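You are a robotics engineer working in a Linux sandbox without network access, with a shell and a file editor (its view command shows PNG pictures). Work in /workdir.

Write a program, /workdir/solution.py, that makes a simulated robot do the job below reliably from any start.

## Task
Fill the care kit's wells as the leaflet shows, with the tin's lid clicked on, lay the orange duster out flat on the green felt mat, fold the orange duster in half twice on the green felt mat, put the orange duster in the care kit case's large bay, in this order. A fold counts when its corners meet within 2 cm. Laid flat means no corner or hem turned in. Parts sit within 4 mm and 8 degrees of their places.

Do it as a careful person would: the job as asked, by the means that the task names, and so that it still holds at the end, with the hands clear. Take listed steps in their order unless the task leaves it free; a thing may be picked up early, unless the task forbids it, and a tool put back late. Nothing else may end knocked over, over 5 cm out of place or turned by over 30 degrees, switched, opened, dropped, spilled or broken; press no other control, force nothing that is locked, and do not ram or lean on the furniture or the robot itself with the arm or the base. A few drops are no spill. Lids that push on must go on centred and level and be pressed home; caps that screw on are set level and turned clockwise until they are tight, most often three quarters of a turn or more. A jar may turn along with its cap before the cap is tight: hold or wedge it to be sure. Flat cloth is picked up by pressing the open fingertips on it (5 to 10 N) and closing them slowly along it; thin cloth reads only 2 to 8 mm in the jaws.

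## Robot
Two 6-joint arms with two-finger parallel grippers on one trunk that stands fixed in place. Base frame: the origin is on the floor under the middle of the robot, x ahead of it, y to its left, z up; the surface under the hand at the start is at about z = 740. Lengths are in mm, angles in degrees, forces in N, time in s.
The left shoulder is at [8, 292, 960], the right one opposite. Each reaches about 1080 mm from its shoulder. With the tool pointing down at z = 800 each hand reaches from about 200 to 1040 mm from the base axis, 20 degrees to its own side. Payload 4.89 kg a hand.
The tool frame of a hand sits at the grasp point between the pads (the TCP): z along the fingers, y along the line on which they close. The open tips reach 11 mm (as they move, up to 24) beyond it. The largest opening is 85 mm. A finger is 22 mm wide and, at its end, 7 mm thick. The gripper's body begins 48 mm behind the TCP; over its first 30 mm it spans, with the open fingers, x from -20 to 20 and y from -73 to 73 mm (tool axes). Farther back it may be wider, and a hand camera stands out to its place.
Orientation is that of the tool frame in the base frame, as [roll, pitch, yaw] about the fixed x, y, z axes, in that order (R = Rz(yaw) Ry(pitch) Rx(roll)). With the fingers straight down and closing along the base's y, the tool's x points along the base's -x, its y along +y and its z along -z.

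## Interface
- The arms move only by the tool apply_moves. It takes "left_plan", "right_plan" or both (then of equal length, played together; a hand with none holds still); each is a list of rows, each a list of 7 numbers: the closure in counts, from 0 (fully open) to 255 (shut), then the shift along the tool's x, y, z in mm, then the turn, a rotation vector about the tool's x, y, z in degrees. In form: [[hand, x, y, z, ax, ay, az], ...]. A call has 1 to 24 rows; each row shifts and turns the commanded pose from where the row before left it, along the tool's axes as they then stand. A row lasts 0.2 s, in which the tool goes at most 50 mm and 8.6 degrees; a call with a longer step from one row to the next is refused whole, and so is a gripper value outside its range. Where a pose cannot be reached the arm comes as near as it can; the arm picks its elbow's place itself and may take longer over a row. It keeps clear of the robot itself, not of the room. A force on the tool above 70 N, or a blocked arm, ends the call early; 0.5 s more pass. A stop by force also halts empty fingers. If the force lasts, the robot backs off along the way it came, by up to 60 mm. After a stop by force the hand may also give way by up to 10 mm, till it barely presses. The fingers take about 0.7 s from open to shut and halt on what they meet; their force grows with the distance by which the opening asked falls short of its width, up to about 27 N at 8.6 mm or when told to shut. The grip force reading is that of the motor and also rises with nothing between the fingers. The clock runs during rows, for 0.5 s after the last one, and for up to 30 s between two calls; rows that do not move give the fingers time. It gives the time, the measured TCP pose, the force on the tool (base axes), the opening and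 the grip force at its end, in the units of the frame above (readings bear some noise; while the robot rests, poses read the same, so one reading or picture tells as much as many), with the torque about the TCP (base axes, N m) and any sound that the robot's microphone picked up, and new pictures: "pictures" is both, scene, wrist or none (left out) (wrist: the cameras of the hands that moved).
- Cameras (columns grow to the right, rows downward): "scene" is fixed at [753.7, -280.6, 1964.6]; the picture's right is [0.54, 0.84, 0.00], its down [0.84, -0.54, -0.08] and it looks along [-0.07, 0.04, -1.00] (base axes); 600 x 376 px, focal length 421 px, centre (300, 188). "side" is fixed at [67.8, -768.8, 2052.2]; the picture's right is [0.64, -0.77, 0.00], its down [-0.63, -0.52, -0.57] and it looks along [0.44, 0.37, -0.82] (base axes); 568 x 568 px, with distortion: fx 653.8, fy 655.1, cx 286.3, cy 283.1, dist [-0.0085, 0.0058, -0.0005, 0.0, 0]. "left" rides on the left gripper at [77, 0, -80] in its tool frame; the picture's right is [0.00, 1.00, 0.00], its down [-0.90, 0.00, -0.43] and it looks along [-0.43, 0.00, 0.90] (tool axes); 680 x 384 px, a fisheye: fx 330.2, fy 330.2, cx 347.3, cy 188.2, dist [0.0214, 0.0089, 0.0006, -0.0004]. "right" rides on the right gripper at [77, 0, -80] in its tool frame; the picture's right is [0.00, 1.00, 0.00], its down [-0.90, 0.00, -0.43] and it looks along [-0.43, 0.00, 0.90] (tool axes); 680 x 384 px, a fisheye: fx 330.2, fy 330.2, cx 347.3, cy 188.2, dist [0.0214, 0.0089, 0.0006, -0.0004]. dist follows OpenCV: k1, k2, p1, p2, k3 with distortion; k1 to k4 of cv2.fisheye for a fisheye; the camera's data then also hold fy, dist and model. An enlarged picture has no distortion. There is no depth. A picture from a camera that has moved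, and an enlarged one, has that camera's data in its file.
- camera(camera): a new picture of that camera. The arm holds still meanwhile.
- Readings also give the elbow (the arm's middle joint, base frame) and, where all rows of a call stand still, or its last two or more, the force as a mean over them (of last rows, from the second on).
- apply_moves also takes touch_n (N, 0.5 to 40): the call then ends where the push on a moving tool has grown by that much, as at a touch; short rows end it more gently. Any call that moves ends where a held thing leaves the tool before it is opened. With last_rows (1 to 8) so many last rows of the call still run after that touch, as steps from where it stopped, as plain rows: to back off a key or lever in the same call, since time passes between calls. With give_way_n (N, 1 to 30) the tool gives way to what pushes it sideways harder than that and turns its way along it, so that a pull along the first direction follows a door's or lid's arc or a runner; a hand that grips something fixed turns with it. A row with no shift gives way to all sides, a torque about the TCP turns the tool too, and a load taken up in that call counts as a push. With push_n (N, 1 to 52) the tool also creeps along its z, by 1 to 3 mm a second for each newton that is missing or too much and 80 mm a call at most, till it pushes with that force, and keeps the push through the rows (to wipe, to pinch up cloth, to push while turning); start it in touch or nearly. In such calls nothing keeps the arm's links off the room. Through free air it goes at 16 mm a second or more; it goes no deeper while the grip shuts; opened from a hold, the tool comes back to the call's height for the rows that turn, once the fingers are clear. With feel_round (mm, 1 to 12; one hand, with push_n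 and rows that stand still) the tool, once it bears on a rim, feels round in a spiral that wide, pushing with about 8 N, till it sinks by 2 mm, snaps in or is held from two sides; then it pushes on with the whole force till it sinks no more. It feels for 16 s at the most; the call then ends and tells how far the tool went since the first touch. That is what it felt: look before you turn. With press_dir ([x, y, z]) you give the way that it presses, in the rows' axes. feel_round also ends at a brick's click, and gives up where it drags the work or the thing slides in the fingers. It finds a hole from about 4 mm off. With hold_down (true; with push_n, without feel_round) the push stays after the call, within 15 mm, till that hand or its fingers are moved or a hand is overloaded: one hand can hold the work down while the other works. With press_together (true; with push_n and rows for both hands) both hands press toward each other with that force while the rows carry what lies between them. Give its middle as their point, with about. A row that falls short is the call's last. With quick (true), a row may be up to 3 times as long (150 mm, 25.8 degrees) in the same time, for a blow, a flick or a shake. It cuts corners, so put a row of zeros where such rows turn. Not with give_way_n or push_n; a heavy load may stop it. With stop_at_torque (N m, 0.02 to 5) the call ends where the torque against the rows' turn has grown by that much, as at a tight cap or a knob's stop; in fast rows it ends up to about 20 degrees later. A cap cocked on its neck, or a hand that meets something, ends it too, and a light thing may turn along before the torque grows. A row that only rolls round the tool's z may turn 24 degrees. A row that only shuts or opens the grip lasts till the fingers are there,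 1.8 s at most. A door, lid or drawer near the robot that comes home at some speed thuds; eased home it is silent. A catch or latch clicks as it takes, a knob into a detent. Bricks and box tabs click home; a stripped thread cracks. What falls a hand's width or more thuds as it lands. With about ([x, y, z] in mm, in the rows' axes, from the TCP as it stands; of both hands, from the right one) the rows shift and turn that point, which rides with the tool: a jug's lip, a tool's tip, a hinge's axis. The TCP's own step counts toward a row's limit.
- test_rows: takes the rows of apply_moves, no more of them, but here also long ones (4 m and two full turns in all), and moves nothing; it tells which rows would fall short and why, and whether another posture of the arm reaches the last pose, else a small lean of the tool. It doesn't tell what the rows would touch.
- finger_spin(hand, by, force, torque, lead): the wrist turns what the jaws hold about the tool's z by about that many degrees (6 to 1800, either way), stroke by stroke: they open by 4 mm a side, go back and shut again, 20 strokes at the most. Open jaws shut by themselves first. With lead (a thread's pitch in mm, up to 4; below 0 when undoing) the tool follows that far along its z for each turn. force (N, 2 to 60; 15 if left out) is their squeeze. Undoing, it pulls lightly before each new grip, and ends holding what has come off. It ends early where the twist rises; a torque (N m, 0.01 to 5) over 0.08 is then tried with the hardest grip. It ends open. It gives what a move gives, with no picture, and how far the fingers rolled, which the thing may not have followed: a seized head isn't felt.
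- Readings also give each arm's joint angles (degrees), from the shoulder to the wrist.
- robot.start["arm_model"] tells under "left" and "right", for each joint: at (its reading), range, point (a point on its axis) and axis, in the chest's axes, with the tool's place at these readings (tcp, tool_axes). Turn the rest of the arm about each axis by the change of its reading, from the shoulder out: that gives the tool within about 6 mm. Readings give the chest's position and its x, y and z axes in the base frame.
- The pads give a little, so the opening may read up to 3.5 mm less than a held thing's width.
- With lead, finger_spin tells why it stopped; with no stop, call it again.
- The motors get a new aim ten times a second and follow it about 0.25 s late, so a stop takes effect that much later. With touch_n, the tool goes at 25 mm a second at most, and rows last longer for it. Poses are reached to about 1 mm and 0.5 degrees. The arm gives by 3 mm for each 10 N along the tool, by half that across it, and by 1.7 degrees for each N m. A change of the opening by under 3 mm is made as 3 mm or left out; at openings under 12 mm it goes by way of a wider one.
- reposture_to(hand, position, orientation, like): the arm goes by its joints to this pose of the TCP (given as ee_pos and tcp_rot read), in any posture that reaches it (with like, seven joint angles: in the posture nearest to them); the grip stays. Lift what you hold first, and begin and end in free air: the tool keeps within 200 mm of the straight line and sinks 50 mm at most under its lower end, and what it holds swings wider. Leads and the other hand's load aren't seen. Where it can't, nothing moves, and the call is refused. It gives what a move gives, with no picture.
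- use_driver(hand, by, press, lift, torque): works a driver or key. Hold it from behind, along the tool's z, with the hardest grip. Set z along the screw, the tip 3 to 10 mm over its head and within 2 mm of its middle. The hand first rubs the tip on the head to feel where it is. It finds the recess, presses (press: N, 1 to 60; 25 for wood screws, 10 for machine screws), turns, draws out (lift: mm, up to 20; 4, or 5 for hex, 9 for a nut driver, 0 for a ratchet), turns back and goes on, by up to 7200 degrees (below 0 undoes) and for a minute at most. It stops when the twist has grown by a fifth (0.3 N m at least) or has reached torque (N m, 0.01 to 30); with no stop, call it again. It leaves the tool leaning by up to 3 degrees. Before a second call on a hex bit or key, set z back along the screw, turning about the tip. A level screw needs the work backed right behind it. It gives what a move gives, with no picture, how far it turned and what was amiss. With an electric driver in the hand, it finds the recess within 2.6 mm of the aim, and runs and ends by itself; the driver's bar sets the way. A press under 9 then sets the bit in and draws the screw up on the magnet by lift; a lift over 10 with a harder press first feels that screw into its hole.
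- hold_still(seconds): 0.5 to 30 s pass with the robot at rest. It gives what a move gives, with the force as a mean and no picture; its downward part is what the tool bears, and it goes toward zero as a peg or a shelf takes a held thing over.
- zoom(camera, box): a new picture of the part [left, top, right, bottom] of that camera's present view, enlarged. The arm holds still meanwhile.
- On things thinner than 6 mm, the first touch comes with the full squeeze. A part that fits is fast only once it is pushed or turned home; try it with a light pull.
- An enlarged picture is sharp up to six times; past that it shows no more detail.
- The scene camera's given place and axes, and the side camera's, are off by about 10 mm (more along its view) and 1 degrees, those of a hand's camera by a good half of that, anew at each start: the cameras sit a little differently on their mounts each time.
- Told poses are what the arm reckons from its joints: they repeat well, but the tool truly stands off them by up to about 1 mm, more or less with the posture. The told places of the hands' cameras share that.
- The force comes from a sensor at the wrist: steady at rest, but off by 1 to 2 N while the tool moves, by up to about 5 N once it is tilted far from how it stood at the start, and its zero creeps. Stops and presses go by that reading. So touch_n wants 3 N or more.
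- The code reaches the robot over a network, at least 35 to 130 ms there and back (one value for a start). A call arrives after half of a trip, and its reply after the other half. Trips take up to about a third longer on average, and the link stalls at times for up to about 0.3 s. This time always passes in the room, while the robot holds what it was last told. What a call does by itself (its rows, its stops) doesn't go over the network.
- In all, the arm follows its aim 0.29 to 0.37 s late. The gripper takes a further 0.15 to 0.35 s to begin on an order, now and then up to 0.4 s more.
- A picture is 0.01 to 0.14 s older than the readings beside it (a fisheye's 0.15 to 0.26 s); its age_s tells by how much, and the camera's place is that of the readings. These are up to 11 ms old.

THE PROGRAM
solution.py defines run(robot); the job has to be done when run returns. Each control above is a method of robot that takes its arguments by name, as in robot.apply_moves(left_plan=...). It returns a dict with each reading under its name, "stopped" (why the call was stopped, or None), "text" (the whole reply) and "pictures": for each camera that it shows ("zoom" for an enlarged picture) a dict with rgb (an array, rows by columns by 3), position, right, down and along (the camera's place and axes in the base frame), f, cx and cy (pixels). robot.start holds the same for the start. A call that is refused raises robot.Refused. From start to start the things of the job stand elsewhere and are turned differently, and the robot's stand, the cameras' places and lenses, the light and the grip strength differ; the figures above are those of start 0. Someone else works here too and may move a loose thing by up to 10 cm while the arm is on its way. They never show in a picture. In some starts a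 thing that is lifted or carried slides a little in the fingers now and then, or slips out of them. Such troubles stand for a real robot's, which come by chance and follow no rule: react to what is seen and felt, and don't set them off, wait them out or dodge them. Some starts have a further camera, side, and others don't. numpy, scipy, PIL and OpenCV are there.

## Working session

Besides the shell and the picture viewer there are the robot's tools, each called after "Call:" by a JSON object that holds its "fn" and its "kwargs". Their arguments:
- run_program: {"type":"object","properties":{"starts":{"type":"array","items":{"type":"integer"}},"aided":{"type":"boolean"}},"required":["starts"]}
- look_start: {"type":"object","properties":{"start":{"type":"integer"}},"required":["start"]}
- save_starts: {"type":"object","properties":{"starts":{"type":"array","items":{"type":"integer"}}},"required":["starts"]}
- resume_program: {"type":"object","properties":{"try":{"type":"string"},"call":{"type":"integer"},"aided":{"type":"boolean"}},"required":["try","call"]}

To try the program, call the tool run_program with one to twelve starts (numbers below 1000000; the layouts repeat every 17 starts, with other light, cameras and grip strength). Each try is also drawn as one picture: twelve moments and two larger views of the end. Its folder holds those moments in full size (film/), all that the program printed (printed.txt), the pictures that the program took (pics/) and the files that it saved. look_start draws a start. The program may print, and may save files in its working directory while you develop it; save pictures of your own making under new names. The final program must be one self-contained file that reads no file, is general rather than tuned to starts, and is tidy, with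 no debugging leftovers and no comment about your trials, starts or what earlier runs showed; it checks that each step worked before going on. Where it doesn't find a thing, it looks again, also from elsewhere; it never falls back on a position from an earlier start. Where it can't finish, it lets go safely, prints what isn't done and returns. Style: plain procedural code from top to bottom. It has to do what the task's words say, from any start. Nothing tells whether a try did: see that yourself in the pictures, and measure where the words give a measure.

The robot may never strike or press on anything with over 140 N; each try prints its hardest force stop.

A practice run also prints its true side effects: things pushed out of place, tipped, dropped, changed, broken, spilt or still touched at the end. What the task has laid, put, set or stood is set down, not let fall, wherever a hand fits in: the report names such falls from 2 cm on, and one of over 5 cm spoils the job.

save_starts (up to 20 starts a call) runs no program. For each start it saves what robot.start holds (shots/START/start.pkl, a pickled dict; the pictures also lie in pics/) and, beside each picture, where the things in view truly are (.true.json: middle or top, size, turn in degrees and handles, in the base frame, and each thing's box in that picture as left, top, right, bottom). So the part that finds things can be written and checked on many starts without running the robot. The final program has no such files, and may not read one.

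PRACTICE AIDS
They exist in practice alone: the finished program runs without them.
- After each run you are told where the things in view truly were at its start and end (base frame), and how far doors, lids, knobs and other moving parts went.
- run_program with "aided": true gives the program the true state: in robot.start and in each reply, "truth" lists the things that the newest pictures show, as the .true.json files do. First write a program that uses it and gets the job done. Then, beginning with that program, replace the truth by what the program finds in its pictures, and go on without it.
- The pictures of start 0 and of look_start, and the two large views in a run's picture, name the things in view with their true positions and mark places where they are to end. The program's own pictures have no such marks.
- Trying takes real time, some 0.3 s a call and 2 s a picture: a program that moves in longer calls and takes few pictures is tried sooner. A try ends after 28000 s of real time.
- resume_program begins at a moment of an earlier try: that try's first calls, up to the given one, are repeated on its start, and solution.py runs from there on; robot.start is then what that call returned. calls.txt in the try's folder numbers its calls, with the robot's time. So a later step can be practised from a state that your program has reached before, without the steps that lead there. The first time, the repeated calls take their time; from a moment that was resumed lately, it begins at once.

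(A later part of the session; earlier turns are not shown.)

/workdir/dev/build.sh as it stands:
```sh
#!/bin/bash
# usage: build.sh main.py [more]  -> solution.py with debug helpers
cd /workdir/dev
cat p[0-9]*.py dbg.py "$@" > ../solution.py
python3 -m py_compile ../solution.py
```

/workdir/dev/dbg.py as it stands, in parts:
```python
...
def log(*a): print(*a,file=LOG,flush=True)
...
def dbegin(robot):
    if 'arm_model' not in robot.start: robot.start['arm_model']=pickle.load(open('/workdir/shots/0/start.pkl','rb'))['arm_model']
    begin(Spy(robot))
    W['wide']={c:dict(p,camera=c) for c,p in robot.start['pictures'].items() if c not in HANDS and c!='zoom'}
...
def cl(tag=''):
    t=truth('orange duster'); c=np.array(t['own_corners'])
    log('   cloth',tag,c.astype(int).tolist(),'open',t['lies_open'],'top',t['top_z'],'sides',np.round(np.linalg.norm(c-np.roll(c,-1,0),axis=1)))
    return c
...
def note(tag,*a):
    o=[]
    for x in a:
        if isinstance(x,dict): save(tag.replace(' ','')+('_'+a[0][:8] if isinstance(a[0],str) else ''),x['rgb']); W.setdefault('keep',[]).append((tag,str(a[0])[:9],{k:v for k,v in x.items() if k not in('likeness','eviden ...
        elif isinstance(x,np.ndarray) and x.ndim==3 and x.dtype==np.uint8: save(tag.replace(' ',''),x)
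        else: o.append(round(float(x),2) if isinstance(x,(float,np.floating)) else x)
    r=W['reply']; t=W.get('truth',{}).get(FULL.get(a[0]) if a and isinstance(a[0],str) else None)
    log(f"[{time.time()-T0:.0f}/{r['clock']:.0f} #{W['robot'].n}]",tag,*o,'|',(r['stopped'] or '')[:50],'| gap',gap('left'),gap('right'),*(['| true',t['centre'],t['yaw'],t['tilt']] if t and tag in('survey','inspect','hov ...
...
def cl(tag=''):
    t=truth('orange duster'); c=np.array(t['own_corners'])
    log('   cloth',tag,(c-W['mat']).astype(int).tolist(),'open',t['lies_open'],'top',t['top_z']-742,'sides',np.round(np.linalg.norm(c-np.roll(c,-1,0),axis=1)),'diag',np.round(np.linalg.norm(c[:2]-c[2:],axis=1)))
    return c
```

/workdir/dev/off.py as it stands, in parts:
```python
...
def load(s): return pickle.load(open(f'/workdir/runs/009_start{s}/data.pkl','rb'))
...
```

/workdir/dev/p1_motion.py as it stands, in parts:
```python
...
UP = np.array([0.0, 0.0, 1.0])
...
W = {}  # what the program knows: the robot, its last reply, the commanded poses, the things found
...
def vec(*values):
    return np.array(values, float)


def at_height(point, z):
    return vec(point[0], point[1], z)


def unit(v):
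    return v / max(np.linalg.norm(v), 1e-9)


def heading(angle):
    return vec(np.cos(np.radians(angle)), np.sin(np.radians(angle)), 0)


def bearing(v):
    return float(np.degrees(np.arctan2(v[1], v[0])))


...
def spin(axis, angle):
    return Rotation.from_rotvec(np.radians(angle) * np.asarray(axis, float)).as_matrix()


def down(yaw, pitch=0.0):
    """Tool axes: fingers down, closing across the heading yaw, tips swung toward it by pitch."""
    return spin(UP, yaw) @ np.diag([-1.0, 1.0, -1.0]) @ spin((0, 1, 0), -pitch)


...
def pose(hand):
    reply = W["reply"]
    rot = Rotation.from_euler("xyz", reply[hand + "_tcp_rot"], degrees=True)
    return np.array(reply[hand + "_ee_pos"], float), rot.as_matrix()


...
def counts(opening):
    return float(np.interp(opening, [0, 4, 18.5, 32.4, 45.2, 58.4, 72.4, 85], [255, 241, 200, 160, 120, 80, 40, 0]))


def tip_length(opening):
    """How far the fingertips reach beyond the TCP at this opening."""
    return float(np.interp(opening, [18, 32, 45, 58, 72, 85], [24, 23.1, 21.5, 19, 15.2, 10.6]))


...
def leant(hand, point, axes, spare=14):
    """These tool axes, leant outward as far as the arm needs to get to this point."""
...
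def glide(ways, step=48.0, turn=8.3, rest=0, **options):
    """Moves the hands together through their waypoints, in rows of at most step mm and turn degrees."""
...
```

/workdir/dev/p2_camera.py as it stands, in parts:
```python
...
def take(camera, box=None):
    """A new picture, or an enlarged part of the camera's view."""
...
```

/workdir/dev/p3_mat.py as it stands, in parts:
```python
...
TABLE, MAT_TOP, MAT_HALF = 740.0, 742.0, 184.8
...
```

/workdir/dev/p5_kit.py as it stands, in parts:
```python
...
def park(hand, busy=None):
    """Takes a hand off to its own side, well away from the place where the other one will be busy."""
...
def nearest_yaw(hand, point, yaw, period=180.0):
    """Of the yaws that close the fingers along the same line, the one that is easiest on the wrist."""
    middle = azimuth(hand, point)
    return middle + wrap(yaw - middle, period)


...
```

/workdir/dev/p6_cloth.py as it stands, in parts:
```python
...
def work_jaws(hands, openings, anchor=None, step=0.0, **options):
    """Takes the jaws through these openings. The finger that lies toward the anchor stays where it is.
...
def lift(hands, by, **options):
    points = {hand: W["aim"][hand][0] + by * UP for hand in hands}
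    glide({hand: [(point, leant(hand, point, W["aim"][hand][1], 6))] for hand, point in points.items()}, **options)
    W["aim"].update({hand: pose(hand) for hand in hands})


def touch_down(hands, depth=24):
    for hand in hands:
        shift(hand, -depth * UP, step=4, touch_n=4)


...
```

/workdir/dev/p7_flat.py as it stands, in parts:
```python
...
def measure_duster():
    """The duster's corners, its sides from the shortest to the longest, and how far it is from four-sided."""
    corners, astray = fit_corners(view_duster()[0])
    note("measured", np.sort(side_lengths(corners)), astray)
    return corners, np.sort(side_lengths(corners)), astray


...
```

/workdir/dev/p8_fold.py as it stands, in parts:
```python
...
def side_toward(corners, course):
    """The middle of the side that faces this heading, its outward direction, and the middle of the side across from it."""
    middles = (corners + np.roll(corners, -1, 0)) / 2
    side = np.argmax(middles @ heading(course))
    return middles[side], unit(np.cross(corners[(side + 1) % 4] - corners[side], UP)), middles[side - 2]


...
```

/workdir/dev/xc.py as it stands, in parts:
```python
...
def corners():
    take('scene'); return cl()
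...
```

```bash
cd /workdir/dev; cat p5_kit.py; cat old/p8_v1.py | sed -n 1,200p | grep -n "def put_in_bay" -A45
```

```text
# ---------------------------------------------------------------- getting to know the table

SIDE = {"left": 1, "right": -1}
CRUISE = 900.0


def beside_mat(ahead, left, z):
    return at_height(W["mat"] + (ahead, left, 0), z)


def look(hand, point, yaw=0.0, pitch=0.0):
    go(hand, point, yaw, pitch, rest=1)
    return take(hand)


def rise(hand, z=CRUISE):
    point = W["aim"][hand][0]
    if point[2] < z - 1:
        go(hand, at_height(point, z))


def park(hand, busy=None):
    """Takes a hand off to its own side, well away from the place where the other one will be busy."""
    aside = 420 if busy is None else max(420, SIDE[hand] * (busy - W["mat"])[1] + 330)
    point = vec(min(W["mat"][0] - 130, 640), W["mat"][1] + SIDE[hand] * aside, 960)
    if np.linalg.norm(point - W["aim"][hand][0]) > 10:
        rise(hand)
        go(hand, point, 0)


def calibrate(hand):
    """Looks at the mat from four sides and fits the hand camera's mount to it."""
    for attempt in range(3):
        back = 40 * attempt
        pictures = [look(hand, beside_mat(ahead - back, SIDE[hand] * aside, z), SIDE[hand] * yaw)
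                    for ahead, aside, z, yaw in ((-70, 20, 1060, 0), (-60, 110, 960, 80), (-110, 120, 900, 0),
                                                 (-60, 110, 960, -80))]
        balance(hand, pictures)
        if fit_outlines([("mat", picture) for picture in pictures], (36, 14, 5, 3), remount=True) > 0.35:
            return pictures
    raise Unfinished(f"the {hand} camera doesn't make out the mat's edges")


def find_mat(robot):
    pictures = [dict(picture, camera=camera, gap=85) for camera, picture in robot.start["pictures"].items()]
    for left in (300, 0, -300, None):
        middle = search_mat(pictures)
        if middle is not None:
            W["mat"], W["mat place"] = middle, vec(*middle, 0)
            return
        if left is not None:
            glide({hand: [(vec(560, left + SIDE[hand] * 250, 1100), down(0))] for hand in HANDS}, rest=1)
            pictures = [take(camera) for camera in ("scene", *HANDS)]
    raise Unfinished("the green mat isn't found")


def case_point(x, y, z):
    return placed(W["case"], (x, y, z))


def nearest_yaw(hand, point, yaw, period=180.0):
    """Of the yaws that close the fingers along the same line, the one that is easiest on the wrist."""
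    middle = azimuth(hand, point)
    return middle + wrap(yaw - middle, period)


def fit_case(picture, holding=None):
    """Fits the case's place to a picture of the right hand. Tells whether the fit is good."""
    before = W["case"]
    parts = seated_parts() + ([(holding, *in_hand("right"))] if holding else [])
    share = fit_outlines([("case", behind(picture, parts))], (14, 6, 3, 2))
    note("case", share, W["case"] - before)
    return share > 0.42


def find_case(holding=None):
    """Searches the table to the right of the mat for the case, and fits its place closely."""
    pictures = []
    for ahead, left in ((-30, -340), (-110, -250), (-110, -480), (-110, 0)):
        pictures.append(look("right", beside_mat(ahead, left, 1040)))
        place = search_case(pictures)
        if place is not None:
            W["case"] = place
            fit_case(pictures[-1], holding)
            if fit_case(look_into_case(0), holding):
                return
    raise Unfinished("the case isn't found")


def look_into_case(turn):
    point = case_point(0, INSERT[1], 140)
    return look("right", point, nearest_yaw("right", point, W["case"][3], 90) + turn)


def duster_cells(pictures, z=750.0, cell=4.0):
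    """The level cells round the mat, and which of them the duster covers."""
    cells = grid(beside_mat(-20, 60, z), (260, 400), cell)
    orange = top_view(pictures, cells, lambda picture: evidence(picture, "duster") > 0)[0] > 0.5
    labels, count = ndimage.label(ndimage.binary_opening(orange & on_table(cells, -15), iterations=2))
    if not count:
        return cells, labels > 0
    return cells, ndimage.binary_fill_holes(labels == 1 + np.argmax(np.bincount(labels.ravel())[1:]))


def survey():
    """Looks over the table with the left hand; notes where the duster and the loose parts are."""
    park("right")
    rise("left")
    pictures = [look("left", beside_mat(ahead, left, 950)) for ahead, left in
                ((-110, 60), (-130, 200), (-10, 280), (-130, 380), (-30, 480))]
    cells, covered = duster_cells(pictures)
    W["duster"] = cells[covered]
    W["parts"], W["survey"] = {}, pictures
    for name in SHAPES:
        if name not in W["filled"]:
            score, foot, axes = search_part(name, pictures, beside_mat(-20, 200, TABLE), (210, 400))
            note("survey", name, score, foot)
            if score > -0.05:
                W["parts"][name] = (foot, axes)


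# ---------------------------------------------------------------- picking up and setting down

# Where each part is gripped: its width there, and the height of the fingertips over its foot.
GRIPS = {"tin": (52, 15.5), "lid": (52, 1.2), "brush": (31, 17), "slicker": (22, 16.5), "eraser": (18, 17),
         "dauber": (26.5, 12.6), "dye": (27, 28), "oil": (32, 32)}


def body(name, foot, axes):
    return foot + skeleton(name).reshape(-1, 3) @ axes.T


def seated_parts():
    return [(name, seat(name)[0], spin(UP, seat(name)[1])) for name in W["filled"]]


def obstacles(without=None):
    """Points on the leaflet, the case and the parts, which the gripper has to keep clear of."""
    leaflet = [beside_mat(85 + 0.73 * up, left, TABLE + up) for up in range(0, 270, 10) for left in range(200, 640, 10)]
    loose = [body(name, *place) for name, place in W["parts"].items() if name != without]
    rim = placed(W["case"], rectangle(CASE, RIM, 8)[0])
    return np.vstack([leaflet, rim, *loose, *(body(*part) for part in seated_parts())])


def clearance(tips, axes, opening, points):
    """The least sideways distance from these points to a gripper with its fingertips at this place."""
    ahead, aside, up = ((points - tips) @ axes @ down(0)).T
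    blocks = ((-3, -11, 11, opening / 2 + 8), (16, -13, 13, opening / 2 + 16), (38, -20, 20, opening / 2 + 34),
              (72, -45, 45, 60), (72, -105, 0, 25))
    return min(np.hypot(np.maximum(0, np.maximum(back - ahead, ahead - front)),
                        np.maximum(0, np.abs(aside) - half))[up > level].min(initial=99)
               for level, back, front, half in blocks)


def grip_yaw(hand, name):
    """The yaw at which the hand best takes a part, and the room that it then has."""
    foot, axes = W["parts"][name]
    width, height = GRIPS[name]
    points = np.vstack([obstacles(name), W["duster"]])
    middle = azimuth(hand, foot)
    yaws = middle + (np.arange(-150, 151, 10) if is_round(name) else wrap(bearing(axes[:, 0]) - middle + vec(0, 180)))
    rooms = [clearance(foot + height * UP, down(yaw), width + 12, points) for yaw in yaws]
    best = np.argmax([min(room, 15) - abs(yaw - middle) / 30 - 50 * (abs(yaw - middle) > 165)
                      for yaw, room in zip(yaws, rooms)])
    return yaws[best], rooms[best]


def inspect(hand, name):
    """Looks closely at a part where it was last seen, and follows it if it has moved. Tells whether it is there."""
    for _ in range(3):
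        foot = W["parts"][name][0]
        picture = look(hand, at_height(foot, 865), grip_yaw(hand, name)[0])
        score, place, axes = search_part(name, [picture], foot, 130)
        score, place, axes = fit_part(name, [picture], place, axes, sliding(name), 1, 0.1)
        note("inspect", name, score, place)
        if score < 0.05:
            return False
        W["parts"][name] = (place, axes)
        if np.linalg.norm(place - foot) < 20 and abs(grip_yaw(hand, name)[0] - yaw_of(hand)) < 40:
            return True
    return False


def held(hand):
    return -9 < gap(hand) - W["width"] < 4


def in_hand(hand):
    """The foot and the axes of the part that this hand holds."""
    point, axes = pose(hand)
    return point + axes @ W["hold"][0], axes @ W["hold"][1]


def hold_at(foot, yaw):
    """The pose of the hand, at this yaw, that holds the part over this foot point and as upright as it can."""
    axes = W["hold"][1].T
    axes = spin(unit(np.cross(axes[:, 2], -UP)), max(0, lean_of(axes) - 60)) @ axes
    axes = spin(UP, yaw + 90 - bearing(axes[:, 1])) @ axes
    return foot - axes @ W["hold"][0], axes


def pick(hand, name):
    """Grips a part that has just been inspected, and lifts it. Tells whether the hand holds it."""
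    foot, axes = W["parts"][name]
    width, height = GRIPS[name]
    yaw, room = grip_yaw(hand, name)
    W["grip"][hand] = counts(width + 12 + np.clip(room - 4, 0, 10))
    glide({hand: [(at_height(foot, 865), down(yaw)), (foot + (SHAPES[name][-1][2] + 38) * UP, down(yaw))]}, rest=1)
    score, place, axes = fit_part(name, [take(hand)], foot, axes, sliding(name), 1, 0.1)
    note("close", name, score, place - foot, place)
    if score < -0.1 or np.linalg.norm(place - foot) > 4:
        return False
    point = place + (height + tip_length(width)) * UP
    if not move(hand, point, step=5, touch_n=5, rest=1):
        move(hand, point + point - pose(hand)[0])
        set_jaws(hand, 0, 2)
        on_side = name == "slicker" and abs(gap(hand) - SHAPES[name][-1][2]) < 2
        if on_side or -5 < gap(hand) - width < 4:
            offset = down(yaw).T @ (place - pose(hand)[0]) * (1, 0, 1)
            rolled = down(0) @ spin((1, 0, 0), 90 * on_side)
            W["hold"], W["width"] = (offset + on_side * (vec(0, 0, -11) - 14 * rolled[:, 2]), rolled), gap(hand)
            note("picked", name, hand, room, offset)
            del W["parts"][name]
            return True
        set_jaws(hand, width + 16)
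    note("missed", name)
    return False


def detour(hand, name, start, goal):
    """A point on the way such that the part passes over few other things, and never off the table."""
    wells = placed(W["case"], grid(vec(*INSERT[:2], 0), INSERT[2:], 10.0).reshape(-1, 3))
    things = cKDTree(np.vstack([obstacles(), W["duster"], wells])[:, :2])
    vias = [(start + goal) / 2, *(via for via in grid((start + goal) / 2, 320, 40.0).reshape(-1, 3)
                                  if on_table(via, 40) and slack(hand, at_height(via, 890), down(0)) > 12)]

    def cost(via):
        total = 0.0
        for first, last in ((start, via), (via, goal)):
            points = np.linspace(first, last, 30)
            over = things.query(points[:, :2])[0] < SHAPES[name][0][3] + 8
            total += np.linalg.norm(last - first) * (1 + np.mean(5 * over + 20 * ~on_table(points, 25)))
        return total

    return min(vias, key=cost)


def carry(hand, name, foot, yaw):
    """Takes the held part up, across and to a place above this foot point. Tells whether it's still held."""
    start, goal = (at_height(point, 835) for point in (in_hand(hand)[0], foot))
    point, axes = W["aim"][hand]
    first, last = (at_height(point, hold_at(goal, yaw)[0][2]), axes), hold_at(goal, yaw)
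    via = detour(hand, name, start, goal)
    halfway = (first[0] + last[0] - start - goal) / 2 + via
    if not glide({hand: [first, (halfway, last[1] if lean_of(axes) > 5 else down((yaw_of(hand) + yaw) / 2)), last]}, step=30):
        if held(hand):
            return True
    note("LOST", name, hand, pose(hand)[0], take(hand))
    if not held(hand):
        W["lost"] = (name, pose(hand)[0])
    return held(hand)


def relay_spot():
    """The roomiest free place on the mat that both hands reach."""
    cells = grid(W["mat"], MAT_HALF - 50, 15.0).reshape(-1, 3)
    cells = np.array([cell for cell in cells if min(slack(hand, at_height(cell, 890), down(0)) for hand in HANDS) > 12])
    points = np.vstack([obstacles(), W["duster"]])
    rooms = np.array([np.linalg.norm((points - cell)[:, :2], axis=1).min() for cell in cells])
    return cells[np.argmax(np.minimum(rooms, 95) + 0.05 * (cells[:, 1] - cells[:, 0]))]


def set_down(hand, name):
    """Stands the held part on a free place from where the right hand can take it."""
    spot = relay_spot()
    yaw = azimuth(hand, spot)
    if not carry(hand, name, spot, yaw):
        return
    move(hand, *hold_at(spot + (16 if lean_of(W["aim"][hand][1]) < 5 else 45) * UP, yaw))
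    move(hand, *hold_at(spot - 6 * UP, yaw), step=1.5, touch_n=4)
    note("set down", name, in_hand(hand)[0] - spot)
    set_jaws(hand, W["width"] + 18)
    shift(hand, -45 * W["aim"][hand][1][:, 2])
    W["parts"][name] = (spot, spin(UP, yaw))


def stands_level(name):
    foot, axes = W["parts"][name]
    rim = foot + skeleton(name)[0] @ axes.T
    return on_mat(rim, -3).all() or not on_mat(rim, 3).any()


def pick_fallen(hand, name, foot, axes):
    """Grips a part that leans or lies, with the hand tipped so that it can stand the part up. Tells whether it holds it."""
    across = unit(np.cross(axes[:, 2], UP)) if is_round(name) else axes[:, 1]
    if abs(across[2]) > 0.6:
        across = axes[:, 0] if name == "eraser" else axes[:, 2]
    forward = unit(np.cross(across, UP))
    tipped = np.degrees(np.arctan2(axes[:, 2] @ forward, axes[2, 2])) if abs(across @ axes[:, 2]) < 0.5 else 0.0
    pitch = np.clip(abs(tipped) - 35, 0, 58)
    yaw = bearing(forward * np.sign(tipped)) if pitch else nearest_yaw(hand, foot, bearing(forward))
    tool = down(yaw, -pitch)
    shape = body(name, foot, axes)
    middle = foot + axes[:, 2] * min(SHAPES[name][-1][2] / 2, 30 if name != "dauber" else 14)
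    tips = middle + 9 * tool[:, 2]
    tips[2] = max(tips[2], shape[:, 2].min() + 1.5 + 11 * np.sin(np.radians(pitch)))
    width = np.ptp(shape @ tool[:, 1])
    point = tips - tip_length(width) * tool[:, 2]
    W["grip"][hand] = counts(width + 20)
    glide({hand: [(at_height(point - 50 * tool[:, 2], 880), tool), (point - 50 * tool[:, 2], tool)]})
    move(hand, point, step=4, touch_n=5)
    if not -6 < set_jaws(hand, 0, 2) - width < 4:
        set_jaws(hand, width + 20)
        shift(hand, -50 * tool[:, 2])
        return False
    point, tool = pose(hand)
    W["hold"], W["width"] = (tool.T @ (foot - point), tool.T @ axes), gap(hand)
    note("picked fallen", name, tipped, pitch, width)
    return True


def recover(name, near):
    """Finds a part that has slipped out of the fingers or tipped over, and stands it on a free place."""
    hand = "right" if slack("right", at_height(near, 960), down(0)) > 40 or in_case(near, 100) else "left"
    park(other(hand), near)
    W["grip"][hand] = 0.0
    rise(hand)
    for z, half, turns in ((1000, 260, (0,)), (890, 50, (-100, 0, 100))):
        point = at_height(near, z)
        point[0] = min(point[0], W["mat"][0] + (160 if point[1] < W["mat"][1] + 100 else 60))
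        pictures = [behind(look(hand, point, azimuth(hand, point) + turn), seated_parts()) for turn in turns]
        score, foot, axes = search_fallen(name, pictures, near, half)
        note("fallen", name, score, foot, axes[:, 2], pictures[-1])
        near = foot + axes[:, 2] * SHAPES[name][-1][2] / 2
        if score < -0.2:
            return
    if axes[2, 2] > 0.99:
        W["parts"][name] = (foot, spin(UP, bearing(axes[:, 0])))
        if in_case(foot) and pick(hand, name):
            set_down(hand, name)
    elif pick_fallen(hand, name, foot, axes):
        set_down(hand, name)


def uncover_parts():
    """Finds the loose parts; if one is missing or the duster lies against one, the duster is moved first."""
    survey()
    rims = [foot + skeleton(name)[0] @ axes.T for name, (foot, axes) in W["parts"].items()]
    room = min([np.linalg.norm((W["duster"][:, None] - rim)[..., :2], axis=2).min(initial=99) for rim in rims] + [99])
    note("room", room, len(W["parts"]))
    if len(W["duster"]) and (room < 16 or len(W["parts"]) + len(W["filled"]) < len(SHAPES)):
        move_duster_aside()
        survey()


def hand_for(name):
    return "right" if slack("right", at_height(W["parts"][name][0], 890), down(0)) > 10 else "left"


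def in_the_way(name):
    """The part that has to be moved before the gripper fits round this one; the part itself if there is none."""
    yaw, room = grip_yaw(hand_for(name), name)
    tips = W["parts"][name][0] + GRIPS[name][1] * UP
    near = [neighbour for neighbour, place in W["parts"].items()
            if neighbour != name and clearance(tips, down(yaw), GRIPS[name][0] + 12, body(neighbour, *place)) < 5]
    return max(near, key=lambda neighbour: grip_yaw(hand_for(neighbour), neighbour)[1], default=name)


def fetch(wanted):
    """Gets a part upright into the right hand, by way of the left one where that is needed."""
    for _ in range(12):
        if "lost" in W:
            recover(*W.pop("lost"))
            continue
        if wanted not in W["parts"]:
            uncover_parts()
        if wanted not in W["parts"]:
            W["lost"] = (wanted, search_fallen(wanted, W["survey"], beside_mat(-20, 200, TABLE), (210, 400))[1])
            continue
        name = in_the_way(wanted)
        hand = hand_for(name)
        park(other(hand), W["parts"][name][0])
        W["grip"][hand] = 0.0
        rise(hand, 865)
        if not inspect(hand, name):
            W["lost"] = (name, W["parts"].pop(name)[0])
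            continue
        direct = hand == "right" and name == wanted and stands_level(name)
        if pick(hand, name):
            if direct and in_hand(hand)[1][2, 2] > 0.9:
                return
            set_down(hand, name)
    raise Unfinished(f"the {wanted} can't be picked up")


# ---------------------------------------------------------------- filling the wells

def seat(name):
    """Where a part's foot belongs, and the yaw at which the hand puts it there."""
    x, y = WELLS["tin" if name == "lid" else name][:2]
    point = case_point(x, y, FLOOR + (23 + W["tin"] if name == "lid" else 0))
    return point, nearest_yaw("right", point, W["case"][3] + (90 if name == "eraser" else 0))


def press(hand, newtons, rows=8, **options):
    play({hand: [W["aim"][hand]] * rows}, push_n=newtons, **options)


def hover(name):
    """Brings the held part over its place, and makes sure that the case is still there."""
    for _ in range(3):
        foot, yaw = seat(name)
        if not carry("right", name, foot, yaw):
            return False
        move("right", *hold_at(foot + 40 * UP, yaw), rest=1)
        if not fit_case(take("right"), name):
            rise("right")
            find_case(name)
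        if np.linalg.norm(seat(name)[0] - foot) < 5:
            return True
    return False


def poise(foot, yaw):
    """Brings the held part to this foot point from above, correcting the arm's error on the way."""
    move("right", *hold_at(foot + 6 * UP, yaw), rest=1)
    shift("right", (foot - in_hand("right")[0]) * (1, 1, 0) - 6 * UP)


def insert(name):
    """Lowers the held part into its well, trying round about till it goes in. Tells whether it did."""
    foot, yaw = seat(name)
    yaw = yaw_of("right") + wrap(yaw - yaw_of("right"), 180)
    mouth = foot[2] + FOAM - FLOOR
    offsets = sorted(itertools.product(np.arange(-4.2, 4.3, 1.4), (0, -1.2, 1.2, -2.4, 2.4)),
                     key=lambda offset: np.hypot(offset[0], 1.6 * offset[1]))
    for offset in offsets[:21]:
        poise(at_height(foot + spin(UP, yaw) @ (*offset, 0), mouth + 8), yaw)
        shift("right", -14 * UP, step=1.5, touch_n=4)
        note("lowered", name, np.round(offset, 1), in_hand("right")[0] - foot)
        if not held("right"):
            W["lost"] = (name, foot)
            return False
        if in_hand("right")[0][2] < mouth - 4.5:
            lowest = max(foot[2] - 1, mouth + 1 - GRIPS[name][1])
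            shift("right", (lowest - in_hand("right")[0][2]) * UP, step=2, touch_n=8)
            return True
        shift("right", 8 * UP)
    return False


def close_tin():
    """Sets the held lid on the tin and presses it. Tells whether it went down over the rim."""
    foot, yaw = seat("lid")
    poise(foot + 14 * UP, yaw_of("right") + wrap(yaw - yaw_of("right"), 180))
    shift("right", -17 * UP, step=1.5, touch_n=4)
    note("lowered", "lid", in_hand("right")[0] - foot, W["clicks"])
    if in_hand("right")[0][2] > foot[2] + 3.5:
        press("right", 20, feel_round=4)
    press("right", 25)
    note("ended", "lid", in_hand("right")[0] - foot, W["clicks"])
    return W["clicks"] > 0 or in_hand("right")[0][2] < foot[2] + 3


def standing_proud(name):
    """Presses on a part's top with the shut fingers. Returns how much higher it is than when it sits home."""
    top = seat(name)[0] + (SHAPES[name][-1][2] + tip_length(0)) * UP
    move("right", top + 22 * UP)
    set_jaws("right", 0)
    move("right", top - 3 * UP, step=2, touch_n=4)
    if name == "lid" or pose("right")[0][2] > top[2] + 4:
        press("right", 35 if name == "lid" else 8)
    excess = pose("right")[0][2] - top[2]
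    note("proud", name, excess, W["clicks"])
    rise("right", 865)
    return excess


def fill(name):
    """Puts a part in its place in the kit, and feels whether it sits home."""
    for _ in range(4):
        fetch(name)
        if not hover(name):
            continue
        if close_tin() if name == "lid" else insert(name):
            set_jaws("right", GRIPS[name][0] + 6)
            excess = standing_proud(name)
            if abs(excess) < 5.5 and (name != "lid" or W["clicks"]):
                W["tin"] = excess + 0.5 if name == "tin" else W["tin"]
                W["filled"].append(name)
                return
            W["parts"][name] = (seat(name)[0] + excess * UP, spin(UP, seat(name)[1]))
            if not pick("right", name):
                W["lost"] = (name, W["parts"].pop(name)[0])
        if "lost" not in W:
            set_down("right", name)
    raise Unfinished(f"the {name} doesn't go into its place")
53:def put_in_bay(corners, outward):
54-    """Takes the folded duster by its thick edge, which faces outward, and lays it into the large bay."""
55-    middles = (corners + np.roll(corners, -1, 0)) / 2
56-    thick = np.argmax(middles @ outward)
57-    outward = unit(np.cross(corners[(thick + 1) % 4] - corners[thick], UP))
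58-    bay = case_point(*BAY[:2], FLOOR)
59-    course = min(W["case"][3] + vec(0, 90, 180), key=lambda course: heading(course) @ (bay - W["base"]["right"]))
60-    turn = 90 if heading(course + 90) @ heading(W["case"][3] + 90) < 0 else -90
61-    yaws = [azimuth("right", place) + wrap(toward + turn - azimuth("right", place))
62-            for place, toward in ((middles[thick], bearing(outward)), (bay, course))]
63-    park("left")
64-    W["grip"]["right"] = counts(OPEN)
65-    axes = spin(np.cross(UP, outward), ROLL) @ down(yaws[0])
66-    point = at_height(middles[thick] - (OPEN / 2 - 7) * outward, MAT_TOP + 3) - tip_length(OPEN) * axes[:, 2]
67-    glide({"right": [(point + up * UP, axes) for up in (110, 14)]})
68-    touch_down(["right"])
69-    note("edge", pose("right")[0] - W["mat"], take("right"))
70-    work_jaws(["right"], (OPEN, *np.linspace(OPEN, 14, 5), 0, 0, 0, 0), {"right": -outward}, push_n=7)
71-    note("edge shut", take("right"))
72-    point = W["aim"]["right"][0]
73-    sweep("right", [point + 10 * UP, at_height(point - 50 * outward, 860), at_height(point - 70 * outward, 915)], yaws[0], step=15)
74-    note("packet", look("left", at_height(point + (-30, 260, 0), 900), -90, 50))
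75-    park("left")
76-
77-    def stage(ahead, z, tilt):
78-        point = at_height(bay + ahead * heading(course), z)
79-        return point, leant("right", point, spin(heading(course + 90), tilt) @ down(yaws[1]))
80-
81-    glide({"right": [(at_height(point, 980), down(yaws[0])), stage(-75, 980, 0), stage(-75, 895, 10)]}, step=30, rest=3)
82-    note("over bay", take("right"))
83-    glide({"right": [stage(-55, 868, 18), stage(35, 795, 35), stage(58, 780, 35)]}, step=12, rest=1)
84-    note("in bay", take("right"))
85-    let_go(["right"], 24)
86-    note("bay", look("right", at_height(bay - (30, 0, 0), 980)))
```

```bash
cd /workdir; ls runs | tail -14; cat runs/031_start2/log.txt | cut -c1-260; ls runs/031_start2; cat dev/last; cat dev/rows.py
```

```text
020_start9
021_start6
022_start2
023_start2
024_start2
025_start2
026_start2
027_start2
028_start2
029_start2
030_start0
031_start2
032_start2
033_start2
wall 23:31:16
   cloth  [[-174, 151, 1], [100, 166, 1], [112, -102, 5], [-163, -118, 1]] open 1.0 top 8.0 sides [275. 269. 276. 270.] diag [383. 388.]
[6/172 #4] flat? 1.02 [274.5 273.5 271.8 271.8] 5.17 |  | gap 85.1 85.1
[29/183 #8] pinch ('left', [-37.0, 146.0, 25.0], 0) ('right', [-25.0, -100.0, 26.0], 0) |  | gap 2.1 2.1
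   cloth  [[-44, 182, 1], [-44, 183, 2], [46, -73, 7], [49, -73, 1]] open 0.51 top 9.0 sides [  1. 273.   7. 273.] diag [272. 274.]
[90/200 #17] measured [133.9 136.1 273.2 275.4] 3.11 |  | gap 85.1 85.1
[125/214 #22] catch ('left', [-49.0, 152.0, 32.0]) ('right', [-148.0, 117.0, 33.0]) |  | gap 3.2 3.2
[180/223 #27] half -18.0 |  | gap 2.9 3.2
   cloth  [[-189, 138, 97], [-189, 125, 114], [-25, 142, 4], [-35, 142, 1]] open 0.32 top 116.0 sides [ 21. 198.  10. 182.] diag [189. 192.]
   cloth  [[-26, 142, 17], [-17, 134, 7], [-23, 141, 3], [-35, 142, 1]] open 0.25 top 18.0 sides [16. 10. 12. 18.] diag [14. 21.]
[228/236 #34] measured [131.5 136.3 136.6 137.9] 3.86 |  | gap 85.1 84.7
[259/248 #39] catch ('right', [-120.0, 71.0, 33.0]) |  | gap 85.1 10.8
[280/252 #41] hang |  | gap 85.1 10.8
[319/258 #43] over bay |  | gap 85.1 2.9
[358/262 #45] in bay |  | gap 85.1 2.9
[382/268 #49] bay |  | gap 85.1 23.2
   cloth end [[-137, -370, 5], [-134, -389, 4], [-109, -432, 5], [-95, -432, 7]] open 0.28 top 29.0 sides [19. 50. 14. 75.] diag [68. 58.]
wall 23:37:37
calls.txt
d01_top.png
d02_top.png
d03_half.png
d04_top.png
d05_hang.png
d06_overbay.png
d07_inbay.png
d08_bay.png
film
film.png
log.txt
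pics
printed.txt
solution.py
views.pkl
#!/bin/bash
cd /workdir; d=$(ls -d runs/* | tail -1); cat $d/log.txt | cut -c1-200; python3 dev/rows.py pics/a.png ${2:-250} "${1:-d*.png}" $d
import sys,glob
from PIL import Image, ImageDraw
out,h,pat=sys.argv[1],int(sys.argv[2]),sys.argv[3]
rows=[]
for d in sys.argv[4:]:
    r=[]
    for f in sorted(sum([glob.glob(f'{d}/{p}') for p in pat.split(',')],[])):
        im=Image.open(f).convert('RGB'); im=im.resize((im.width*h//im.height,h),Image.LANCZOS)
        ImageDraw.Draw(im).text((3,3),d.split('/')[-1]+' '+f.split('/')[-1][:-4],fill=(255,0,255)); r.append(im)
    cur=[];w=0
    for im in r:
        if w+im.width>2040: rows.append(cur);cur=[];w=0
        cur.append(im);w+=im.width
    if cur: rows.append(cur)
M=Image.new('RGB',(max(sum(i.width for i in r) for r in rows),h*len(rows)))
for j,r in enumerate(rows):
    x=0
    for im in r: M.paste(im,(x,j*h)); x+=im.width
M.save(out)
```

```bash
cd /workdir; python3 dev/rows.py pics/a.png 340 'd0[4-8]*.png' runs/031_start2; for r in 025 026 027; do echo $r; tail -12 runs/${r}_start2/log.txt | cut -c1-200; done; grep -n "def put_in_bay" -A36 runs/031_start2/solution.py; grep -n "^def catch" -A22 runs/031_start2/solution.py; grep -n "^def work_jaws" -A14 runs/031_start2/solution.py
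```

```text
025
[71/228 #15] laid |  | gap 85.1 2.9
[83/231 #18] left |  | gap 85.1 19.6
   cloth  [[-72, -114, 10], [-115, -96, 3], [-55, -118, 7], [-48, -119, 1]] open 0.26 top 28.0 sides [47. 64.  9. 26.] diag [18. 71.]
[89/236 #22] fold2 [134.2 130.  137.  137.4] 5.51 |  | gap 85.1 85.1
[105/245 #26] edge | stopped in row 6 (right hand): the force on the to | gap 85.1 40.1
[122/248 #28] shut |  | gap 85.1 2.9
[147/254 #31] hang |  | gap 85.1 2.9
[167/258 #33] over |  | gap 85.1 2.9
[189/263 #35] inbay |  | gap 85.1 2.9
[204/270 #39] bay |  | gap 85.1 21.7
   cloth end [[-119, -392, 6], [-103, -349, 9], [-65, -396, 10], [-78, -376, 5]] open 0.23 top 38.0 sides [46. 60. 24. 44.] diag [54. 37.]
wall 22:15:51
026
[276/253 #24] hang |  | gap 1.5 3.6
[315/258 #27] laid |  | gap 1.5 3.6
   cloth  [[-1, -6, 4], [-12, -25, 6], [-12, -41, 1], [-6, -40, 3]] open 0.25 top 33.0 sides [22. 17.  6. 34.] diag [37. 16.]
[361/272 #33] fold2 [127.6 143.1 155.6 111.5] 14.87 |  | gap 85.1 85.1
[378/278 #37] edge | stopped in row 6 (right hand): the force on the to | gap 85.1 39.5
[402/282 #39] shut |  | gap 85.1 3.2
[444/288 #42] hang |  | gap 85.1 3.2
[474/293 #44] over |  | gap 85.1 3.2
[517/299 #46] inbay |  | gap 85.1 3.2
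[542/305 #50] bay |  | gap 85.1 22.0
   cloth end [[-16, -381, 6], [-24, -393, 10], [-45, -438, 31], [-36, -427, 25]] open 0.27 top 39.0 sides [15. 54. 15. 54.] diag [69. 39.]
wall 22:28:33
027
wall 22:59:07
   cloth  [[-5, 147, 1], [-4, 145, 3], [-57, -120, 7], [-48, -119, 1]] open 0.51 top 10.0 sides [  3. 271.  11. 270.] diag [273. 269.]
[8/210 #4] begin [135.  275.5 136.1 274.9] 5.68 |  | gap 85.1 85.1
[69/226 #12] tent |  | gap 1.5 3.2
[110/232 #16] tent2 |  | gap 1.5 60.4
[185/241 #19] regrip |  | gap 1.5 2.9
[238/247 #23] hang |  | gap 1.5 2.9
[275/252 #26] laid |  | gap 1.5 2.9
   cloth  [[-69, 99, 4], [10, -37, 1], [-2, -51, 1], [-58, 13, 1]] open 0.29 top 36.0 sides [159.  19.  86.  87.] diag [165.  86.]
[298/262 #32] fold2 [123.6 138.5 215.1 146. ] 42.13 |  | gap 85.1 85.1
wall 23:04:04
1677:def put_in_bay(corners):
1678-    """Takes the folded duster by its last fold, and lays it into the large bay."""
1679-    edge, outward, _ = side_toward(corners, 180)
1680-    bay = case_point(*BAY[:2], FLOOR)
1681-    course = min(W["case"][3] + vec(0, 180), key=lambda course: heading(course) @ (bay - W["base"]["right"]))
1682-    turn = 90 if heading(course - 90) @ heading(W["case"][3] + 90) < 0 else -90
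1683-    first, last = bearing(outward) + turn, course + 180 + turn
1684-    if not FLIP: first, last = bearing(outward) - turn, course - turn
1685-
1686-    def stage(tips, yaw, toward, tilt):
1687-        axes = leant("right", tips + tip_length(0) * UP, spin(np.cross(UP, toward), tilt) @ down(yaw))
1688-        return tips - tip_length(0) * axes[:, 2], axes
1689-
1690-    def lay(*ways):
1691-        return {"right": [stage(bay + ahead * heading(course) + up * UP, last, heading(course), tilt) for ahead, up, tilt in ways]}
1692-
1693-    park("left")
1694-    if not catch({"right": (edge, first, 0)}, outward, OPEN, 8):
1695-        return let_go(["right"])
1696-    glide({"right": [stage(edge - inward * outward + up * UP, first, outward, 0) for inward, up in ((55, 60), (120, 125), (120, 205))]}, step=15)
1697-    note("hang", take("right"))
1698-    glide(lay((-80, 205, 0), (-80, 135, 5)), step=30, rest=3)
1699-    note("over bay", take("right"))
1700-    held = OPEN - 6
1701-    glide(lay((-55, 95, 12), (-5, 52, 25), (66 - held, 24, 30), (72 - held, 16, 30)), step=12, rest=1)
1702-    note("in bay", take("right"))
1703-    let_go(["right"], 24)
1704-    note("bay", look("right", at_height(bay - (30, 0, 0), 950)))
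1705-    cl("end")
1706-
1707-
1708-def fold_and_stow():
1709-    """Lays the duster flat, folds it twice and puts it away. A fold that comes out badly is opened and made again."""
1710-    for _ in range(TRIES):
1711-        fold_first(lay_flat())
1712-        corners, sides, astray = measure_duster()
1713-        if astray > 11 or sides[0] < 128 or sides[1] > 146 or sides[2] < 260 or sides[3] > 286:
1261:def catch(grips, outward, opening, roll):
1262-    """Takes all the layers at an edge, at a point, yaw and pitch for each hand. Tells whether each hand has cloth.
1263-
1264-    The inner finger pins the cloth, and the outer one, rolled down onto the mat, sweeps the edge up against it."""
1265-    ways = {}
1266-    for hand, (edge, yaw, pitch) in grips.items():
1267-        W["grip"][hand] = counts(opening)
1268-        axes = spin(np.cross(UP, outward), roll) @ down(yaw, pitch)
1269-        point = at_height(edge - (opening / 2 - 6) * outward, MAT_TOP + 4) - tip_length(opening) * axes[:, 2]
1270-        high = point + 130 * UP - 30 * heading(yaw)
1271-        ways[hand] = [(high, leant(hand, high, axes)), (point + 50 * UP, leant(hand, point + 50 * UP, axes, 6)), (point + 13 * UP, axes)]
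1272-    if glide(ways, within=10):
1273-        note("blocked")
1274-        return False
1275-    touch_down(grips)
1276-    work_jaws(grips, (opening, opening, *np.linspace(opening, 14, 5), 0, 0, 0, 0), {hand: -outward for hand in grips}, push_n=9)
1277-    lift(grips, 10, step=4)
1278-    note("catch", *[(hand, (pose(hand)[0] - W["mat"]).round().tolist()) for hand in grips])
1279-    return all(gap(hand) > 0.7 for hand in grips)
1280-
1281-
1282-def let_go(hands, opening=45):
1283-    """Opens the jaws and draws the hands back off the cloth."""
1218:def work_jaws(hands, openings, anchor=None, **options):
1219-    """Takes the jaws through these openings. The finger that lies toward a hand's anchor stays where it is."""
1220-    plans = {}
1221-    for hand in hands:
1222-        toward = anchor[hand] @ W["aim"][hand][1] if anchor else np.zeros(3)
1223-        plans[hand + "_plan"] = [[counts(after), *(toward * (before - after) / 2).tolist(), 0, 0, 0]
1224-                                 for before, after in zip(openings, openings[1:])]
1225-    W["reply"] = W["robot"].apply_moves(**plans, **options)
1226-    for hand in hands:
1227-        W["grip"][hand], W["aim"][hand] = counts(openings[-1]), pose(hand)
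1228-
1229-
1230-def lift(hands, by, **options):
1231-    points = {hand: W["aim"][hand][0] + by * UP for hand in hands}
1232-    glide({hand: [(point, leant(hand, point, W["aim"][hand][1], 6))] for hand, point in points.items()}, **options)
```

View /workdir/pics/a.png

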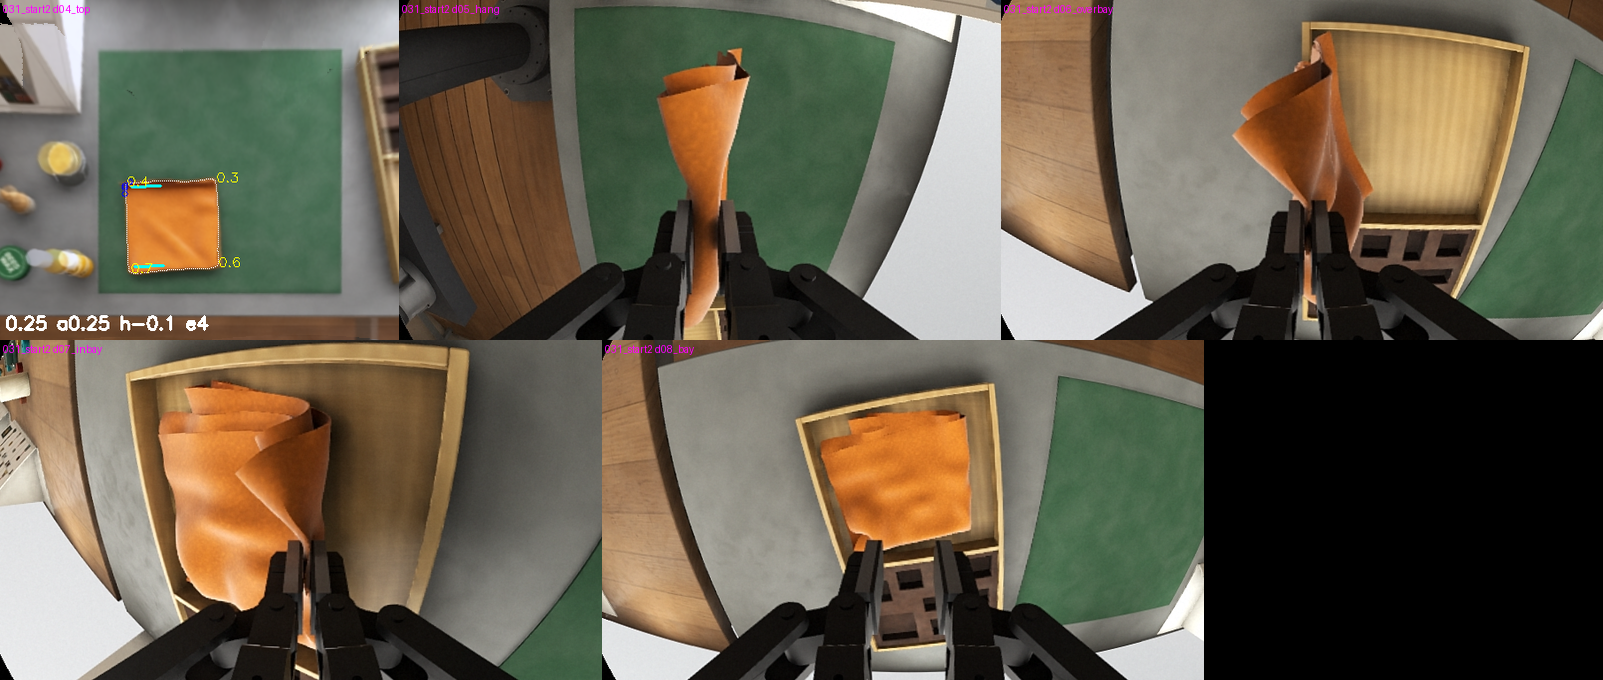

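```bash
cd /workdir/dev; cat > z3.py <<'EOF'
ROUNDS=9; TRIES=1; FROM='020_start2'
import os
def variant():
    for k in range(100):
        try:
            os.mkdir(f'/workdir/dev/var/{k}'); return k
        except FileExistsError: pass
def stage(tips, yaw):
    axes = leant("right", tips + tip_length(0) * UP, down(yaw))
    return tips - tip_length(0) * axes[:, 2], axes
def grab(centre, yaw, opening, anchor, roll, outward, push=9, shut=0):
    W["grip"]["right"] = counts(opening)
    axes = spin(np.cross(UP, outward), roll) @ down(yaw)
    point = at_height(centre, MAT_TOP + 4) - tip_length(opening) * axes[:, 2]
    glide({"right": [(point + up * UP, axes) for up in (130, 50, 16)]})
    touch_down(["right"])
    note("down", pose("right")[0] - W["mat"], take("right"))
    work_jaws(["right"], (opening, opening, *np.arange(opening, 11, -5), shut, shut, shut, shut), anchor, 0, push_n=push)
    note("shut", pose("right")[0] - W["mat"], take("right")); cl()
    lift(["right"], 10, step=4)
def trial(k, corners):
    park("left")
    middle = corners.mean(0)
    kind, opening, roll = VARIANTS[k]
    log('variant', k, VARIANTS[k])
    if kind in ('E1', 'E4', 'E2', 'E3'):
        edge, outward, _ = side_toward(corners, dict(E1=180, E4=90, E2=-90, E3=0)[kind])
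        centre = edge - (opening / 2 - 6) * outward
        yaw = nearest_yaw("right", centre, bearing(outward) + 90)
        grab(centre, yaw, opening, -outward, roll, outward)
    else:
        corner = corners[np.argmax(corners @ heading(dict(C4=45, C0=-135)[kind]))]
        outward = unit(corner - middle)
        centre = corner - (opening / 2 - 11 - 4) * outward
        yaw = nearest_yaw("right", centre, bearing(outward))
        grab(centre, yaw, opening, None, 0, outward)
    tips = at_height(pose("right")[0], MAT_TOP)
    glide({"right": [stage(tips - inward * outward + up * UP, yaw) for inward, up in ((25, 45), (90, 115), (90, 215))]}, step=15)
    note("hang", take("right")); cl()
    glide({"right": [stage(tips + vec(0, -250, 215), yaw - 60)]}, step=25, rest=3)
    note("carried", take("right")); cl()
VARIANTS = [('E1', 22, 0), ('C4', 70, 0), ('E4', 70, 3), ('E1', 38, 0), ('C0', 70, 0)]
def run(robot):
    dbegin(robot); log('wall',time.strftime('%X'))
    try:
        W.update(pickle.load(open(f'/workdir/runs/{FROM}/views.pkl','rb'))[-1]['W']); W['missed']=[]
        trial(variant(), measure_duster()[0])
    except Exception:
        import traceback; log(traceback.format_exc())
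    log('wall',time.strftime('%X'))
EOF
rm -rf var; mkdir var; ./build.sh z3.py
```

```text
(no output)
```

Call:
{"fn": "resume_program", "kwargs": {"try": "031_start2", "call": 121, "aided": true}}

```text
start 2: the program ran to its end; ended at 258 s after 15 calls; force stops 0; side effects: kit cloth is still touched; picture: runs/034_start2/film.png
truly, at the start (base frame, mm): care kit case middle [733.0, -458.0, 753.0], turned 100.0 degrees; beeswax tin middle [724.0, 96.0, 755.0], turned -99.0 degrees; buffing brush middle [666.0, 419.0, 755.0], turned -101.0 degrees; leather oil bottle middle [575.0, 79.0, 778.0], turned 21.0 degrees; leather dye bottle middle [731.0, 216.0, 774.0], turned 112.0 degrees; wool dauber middle [668.0, 167.0, 766.0], turned -107.0 degrees; edge slicker middle [546.0, 371.0, 754.0], turned 119.0 degrees; suede eraser middle [636.0, 263.0, 757.0], turned 163.0 degrees; beeswax tin lid middle [580.0, 184.0, 744.0], turned -143.0 degrees; orange duster middle [633.0, 24.0, 759.0], its own corners [[569.0, 42.0, 743.0], [619.0, 11.0, 744.0], [628.0, -45.0, 748.0], [617.0, 138.0, 741.0]], 27% lying open; green felt mat top [720.0, -130.0, 742.0], turned -90.0 degrees; care kit case's large bay top [656.0, -471.0, 746.0], turned 100.0 degrees
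truly, at the end (base frame, mm): care kit case middle [733.0, -458.0, 753.0], turned 100.0 degrees; beeswax tin middle [724.0, 96.0, 755.0], turned -99.0 degrees; buffing brush middle [666.0, 419.0, 755.0], turned -101.0 degrees; leather oil bottle middle [575.0, 79.0, 778.0], turned 21.0 degrees; leather dye bottle middle [731.0, 216.0, 774.0], turned 112.0 degrees; wool dauber middle [668.0, 167.0, 766.0], turned -107.0 degrees; edge slicker middle [546.0, 371.0, 754.0], turned 119.0 degrees; suede eraser middle [636.0, 263.0, 757.0], turned 163.0 degrees; beeswax tin lid middle [580.0, 184.0, 744.0], turned -143.0 degrees; orange duster middle [583.0, -312.0, 898.0], its own corners [[649.0, -291.0, 838.0], [634.0, -285.0, 831.0], [635.0, -274.0, 833.0], [626.0, -275.0, 833.0]], 7% lying open; green felt mat top [720.0, -130.0, 742.0], turned -90.0 degrees; care kit case's large bay top [656.0, -471.0, 746.0], turned 100.0 degrees; kit leaflet middle [907.0, 290.0, 873.0], turned -92.0 degrees
```

Call:
{"fn": "resume_program", "kwargs": {"try": "031_start2", "call": 121, "aided": true}}

```text
start 2: the program ran to its end; ended at 256 s after 15 calls; force stops 0; side effects: kit cloth is still touched; picture: runs/035_start2/film.png
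truly, at the start (base frame, mm): care kit case middle [733.0, -458.0, 753.0], turned 100.0 degrees; beeswax tin middle [724.0, 96.0, 755.0], turned -99.0 degrees; buffing brush middle [666.0, 419.0, 755.0], turned -101.0 degrees; leather oil bottle middle [575.0, 79.0, 778.0], turned 21.0 degrees; leather dye bottle middle [731.0, 216.0, 774.0], turned 112.0 degrees; wool dauber middle [668.0, 167.0, 766.0], turned -107.0 degrees; edge slicker middle [546.0, 371.0, 754.0], turned 119.0 degrees; suede eraser middle [636.0, 263.0, 757.0], turned 163.0 degrees; beeswax tin lid middle [580.0, 184.0, 744.0], turned -143.0 degrees; orange duster middle [633.0, 24.0, 759.0], its own corners [[569.0, 42.0, 743.0], [619.0, 11.0, 744.0], [628.0, -45.0, 748.0], [617.0, 138.0, 741.0]], 27% lying open; green felt mat top [720.0, -130.0, 742.0], turned -90.0 degrees; care kit case's large bay top [656.0, -471.0, 746.0], turned 100.0 degrees
truly, at the end (base frame, mm): care kit case middle [733.0, -458.0, 753.0], turned 100.0 degrees; beeswax tin middle [724.0, 96.0, 755.0], turned -99.0 degrees; buffing brush middle [666.0, 419.0, 755.0], turned -101.0 degrees; leather oil bottle middle [575.0, 79.0, 778.0], turned 21.0 degrees; leather dye bottle middle [731.0, 216.0, 774.0], turned 112.0 degrees; wool dauber middle [668.0, 167.0, 766.0], turned -107.0 degrees; edge slicker middle [546.0, 371.0, 754.0], turned 119.0 degrees; suede eraser middle [636.0, 263.0, 757.0], turned 163.0 degrees; beeswax tin lid middle [580.0, 184.0, 744.0], turned -143.0 degrees; orange duster middle [650.0, -247.0, 898.0], its own corners [[691.0, -255.0, 987.0], [694.0, -256.0, 974.0], [686.0, -253.0, 968.0], [726.0, -241.0, 760.0]], 14% lying open; green felt mat top [720.0, -130.0, 742.0],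 turned -90.0 degrees; care kit case's large bay top [656.0, -471.0, 746.0], turned 100.0 degrees; kit leaflet middle [907.0, 290.0, 873.0], turned -92.0 degrees
```

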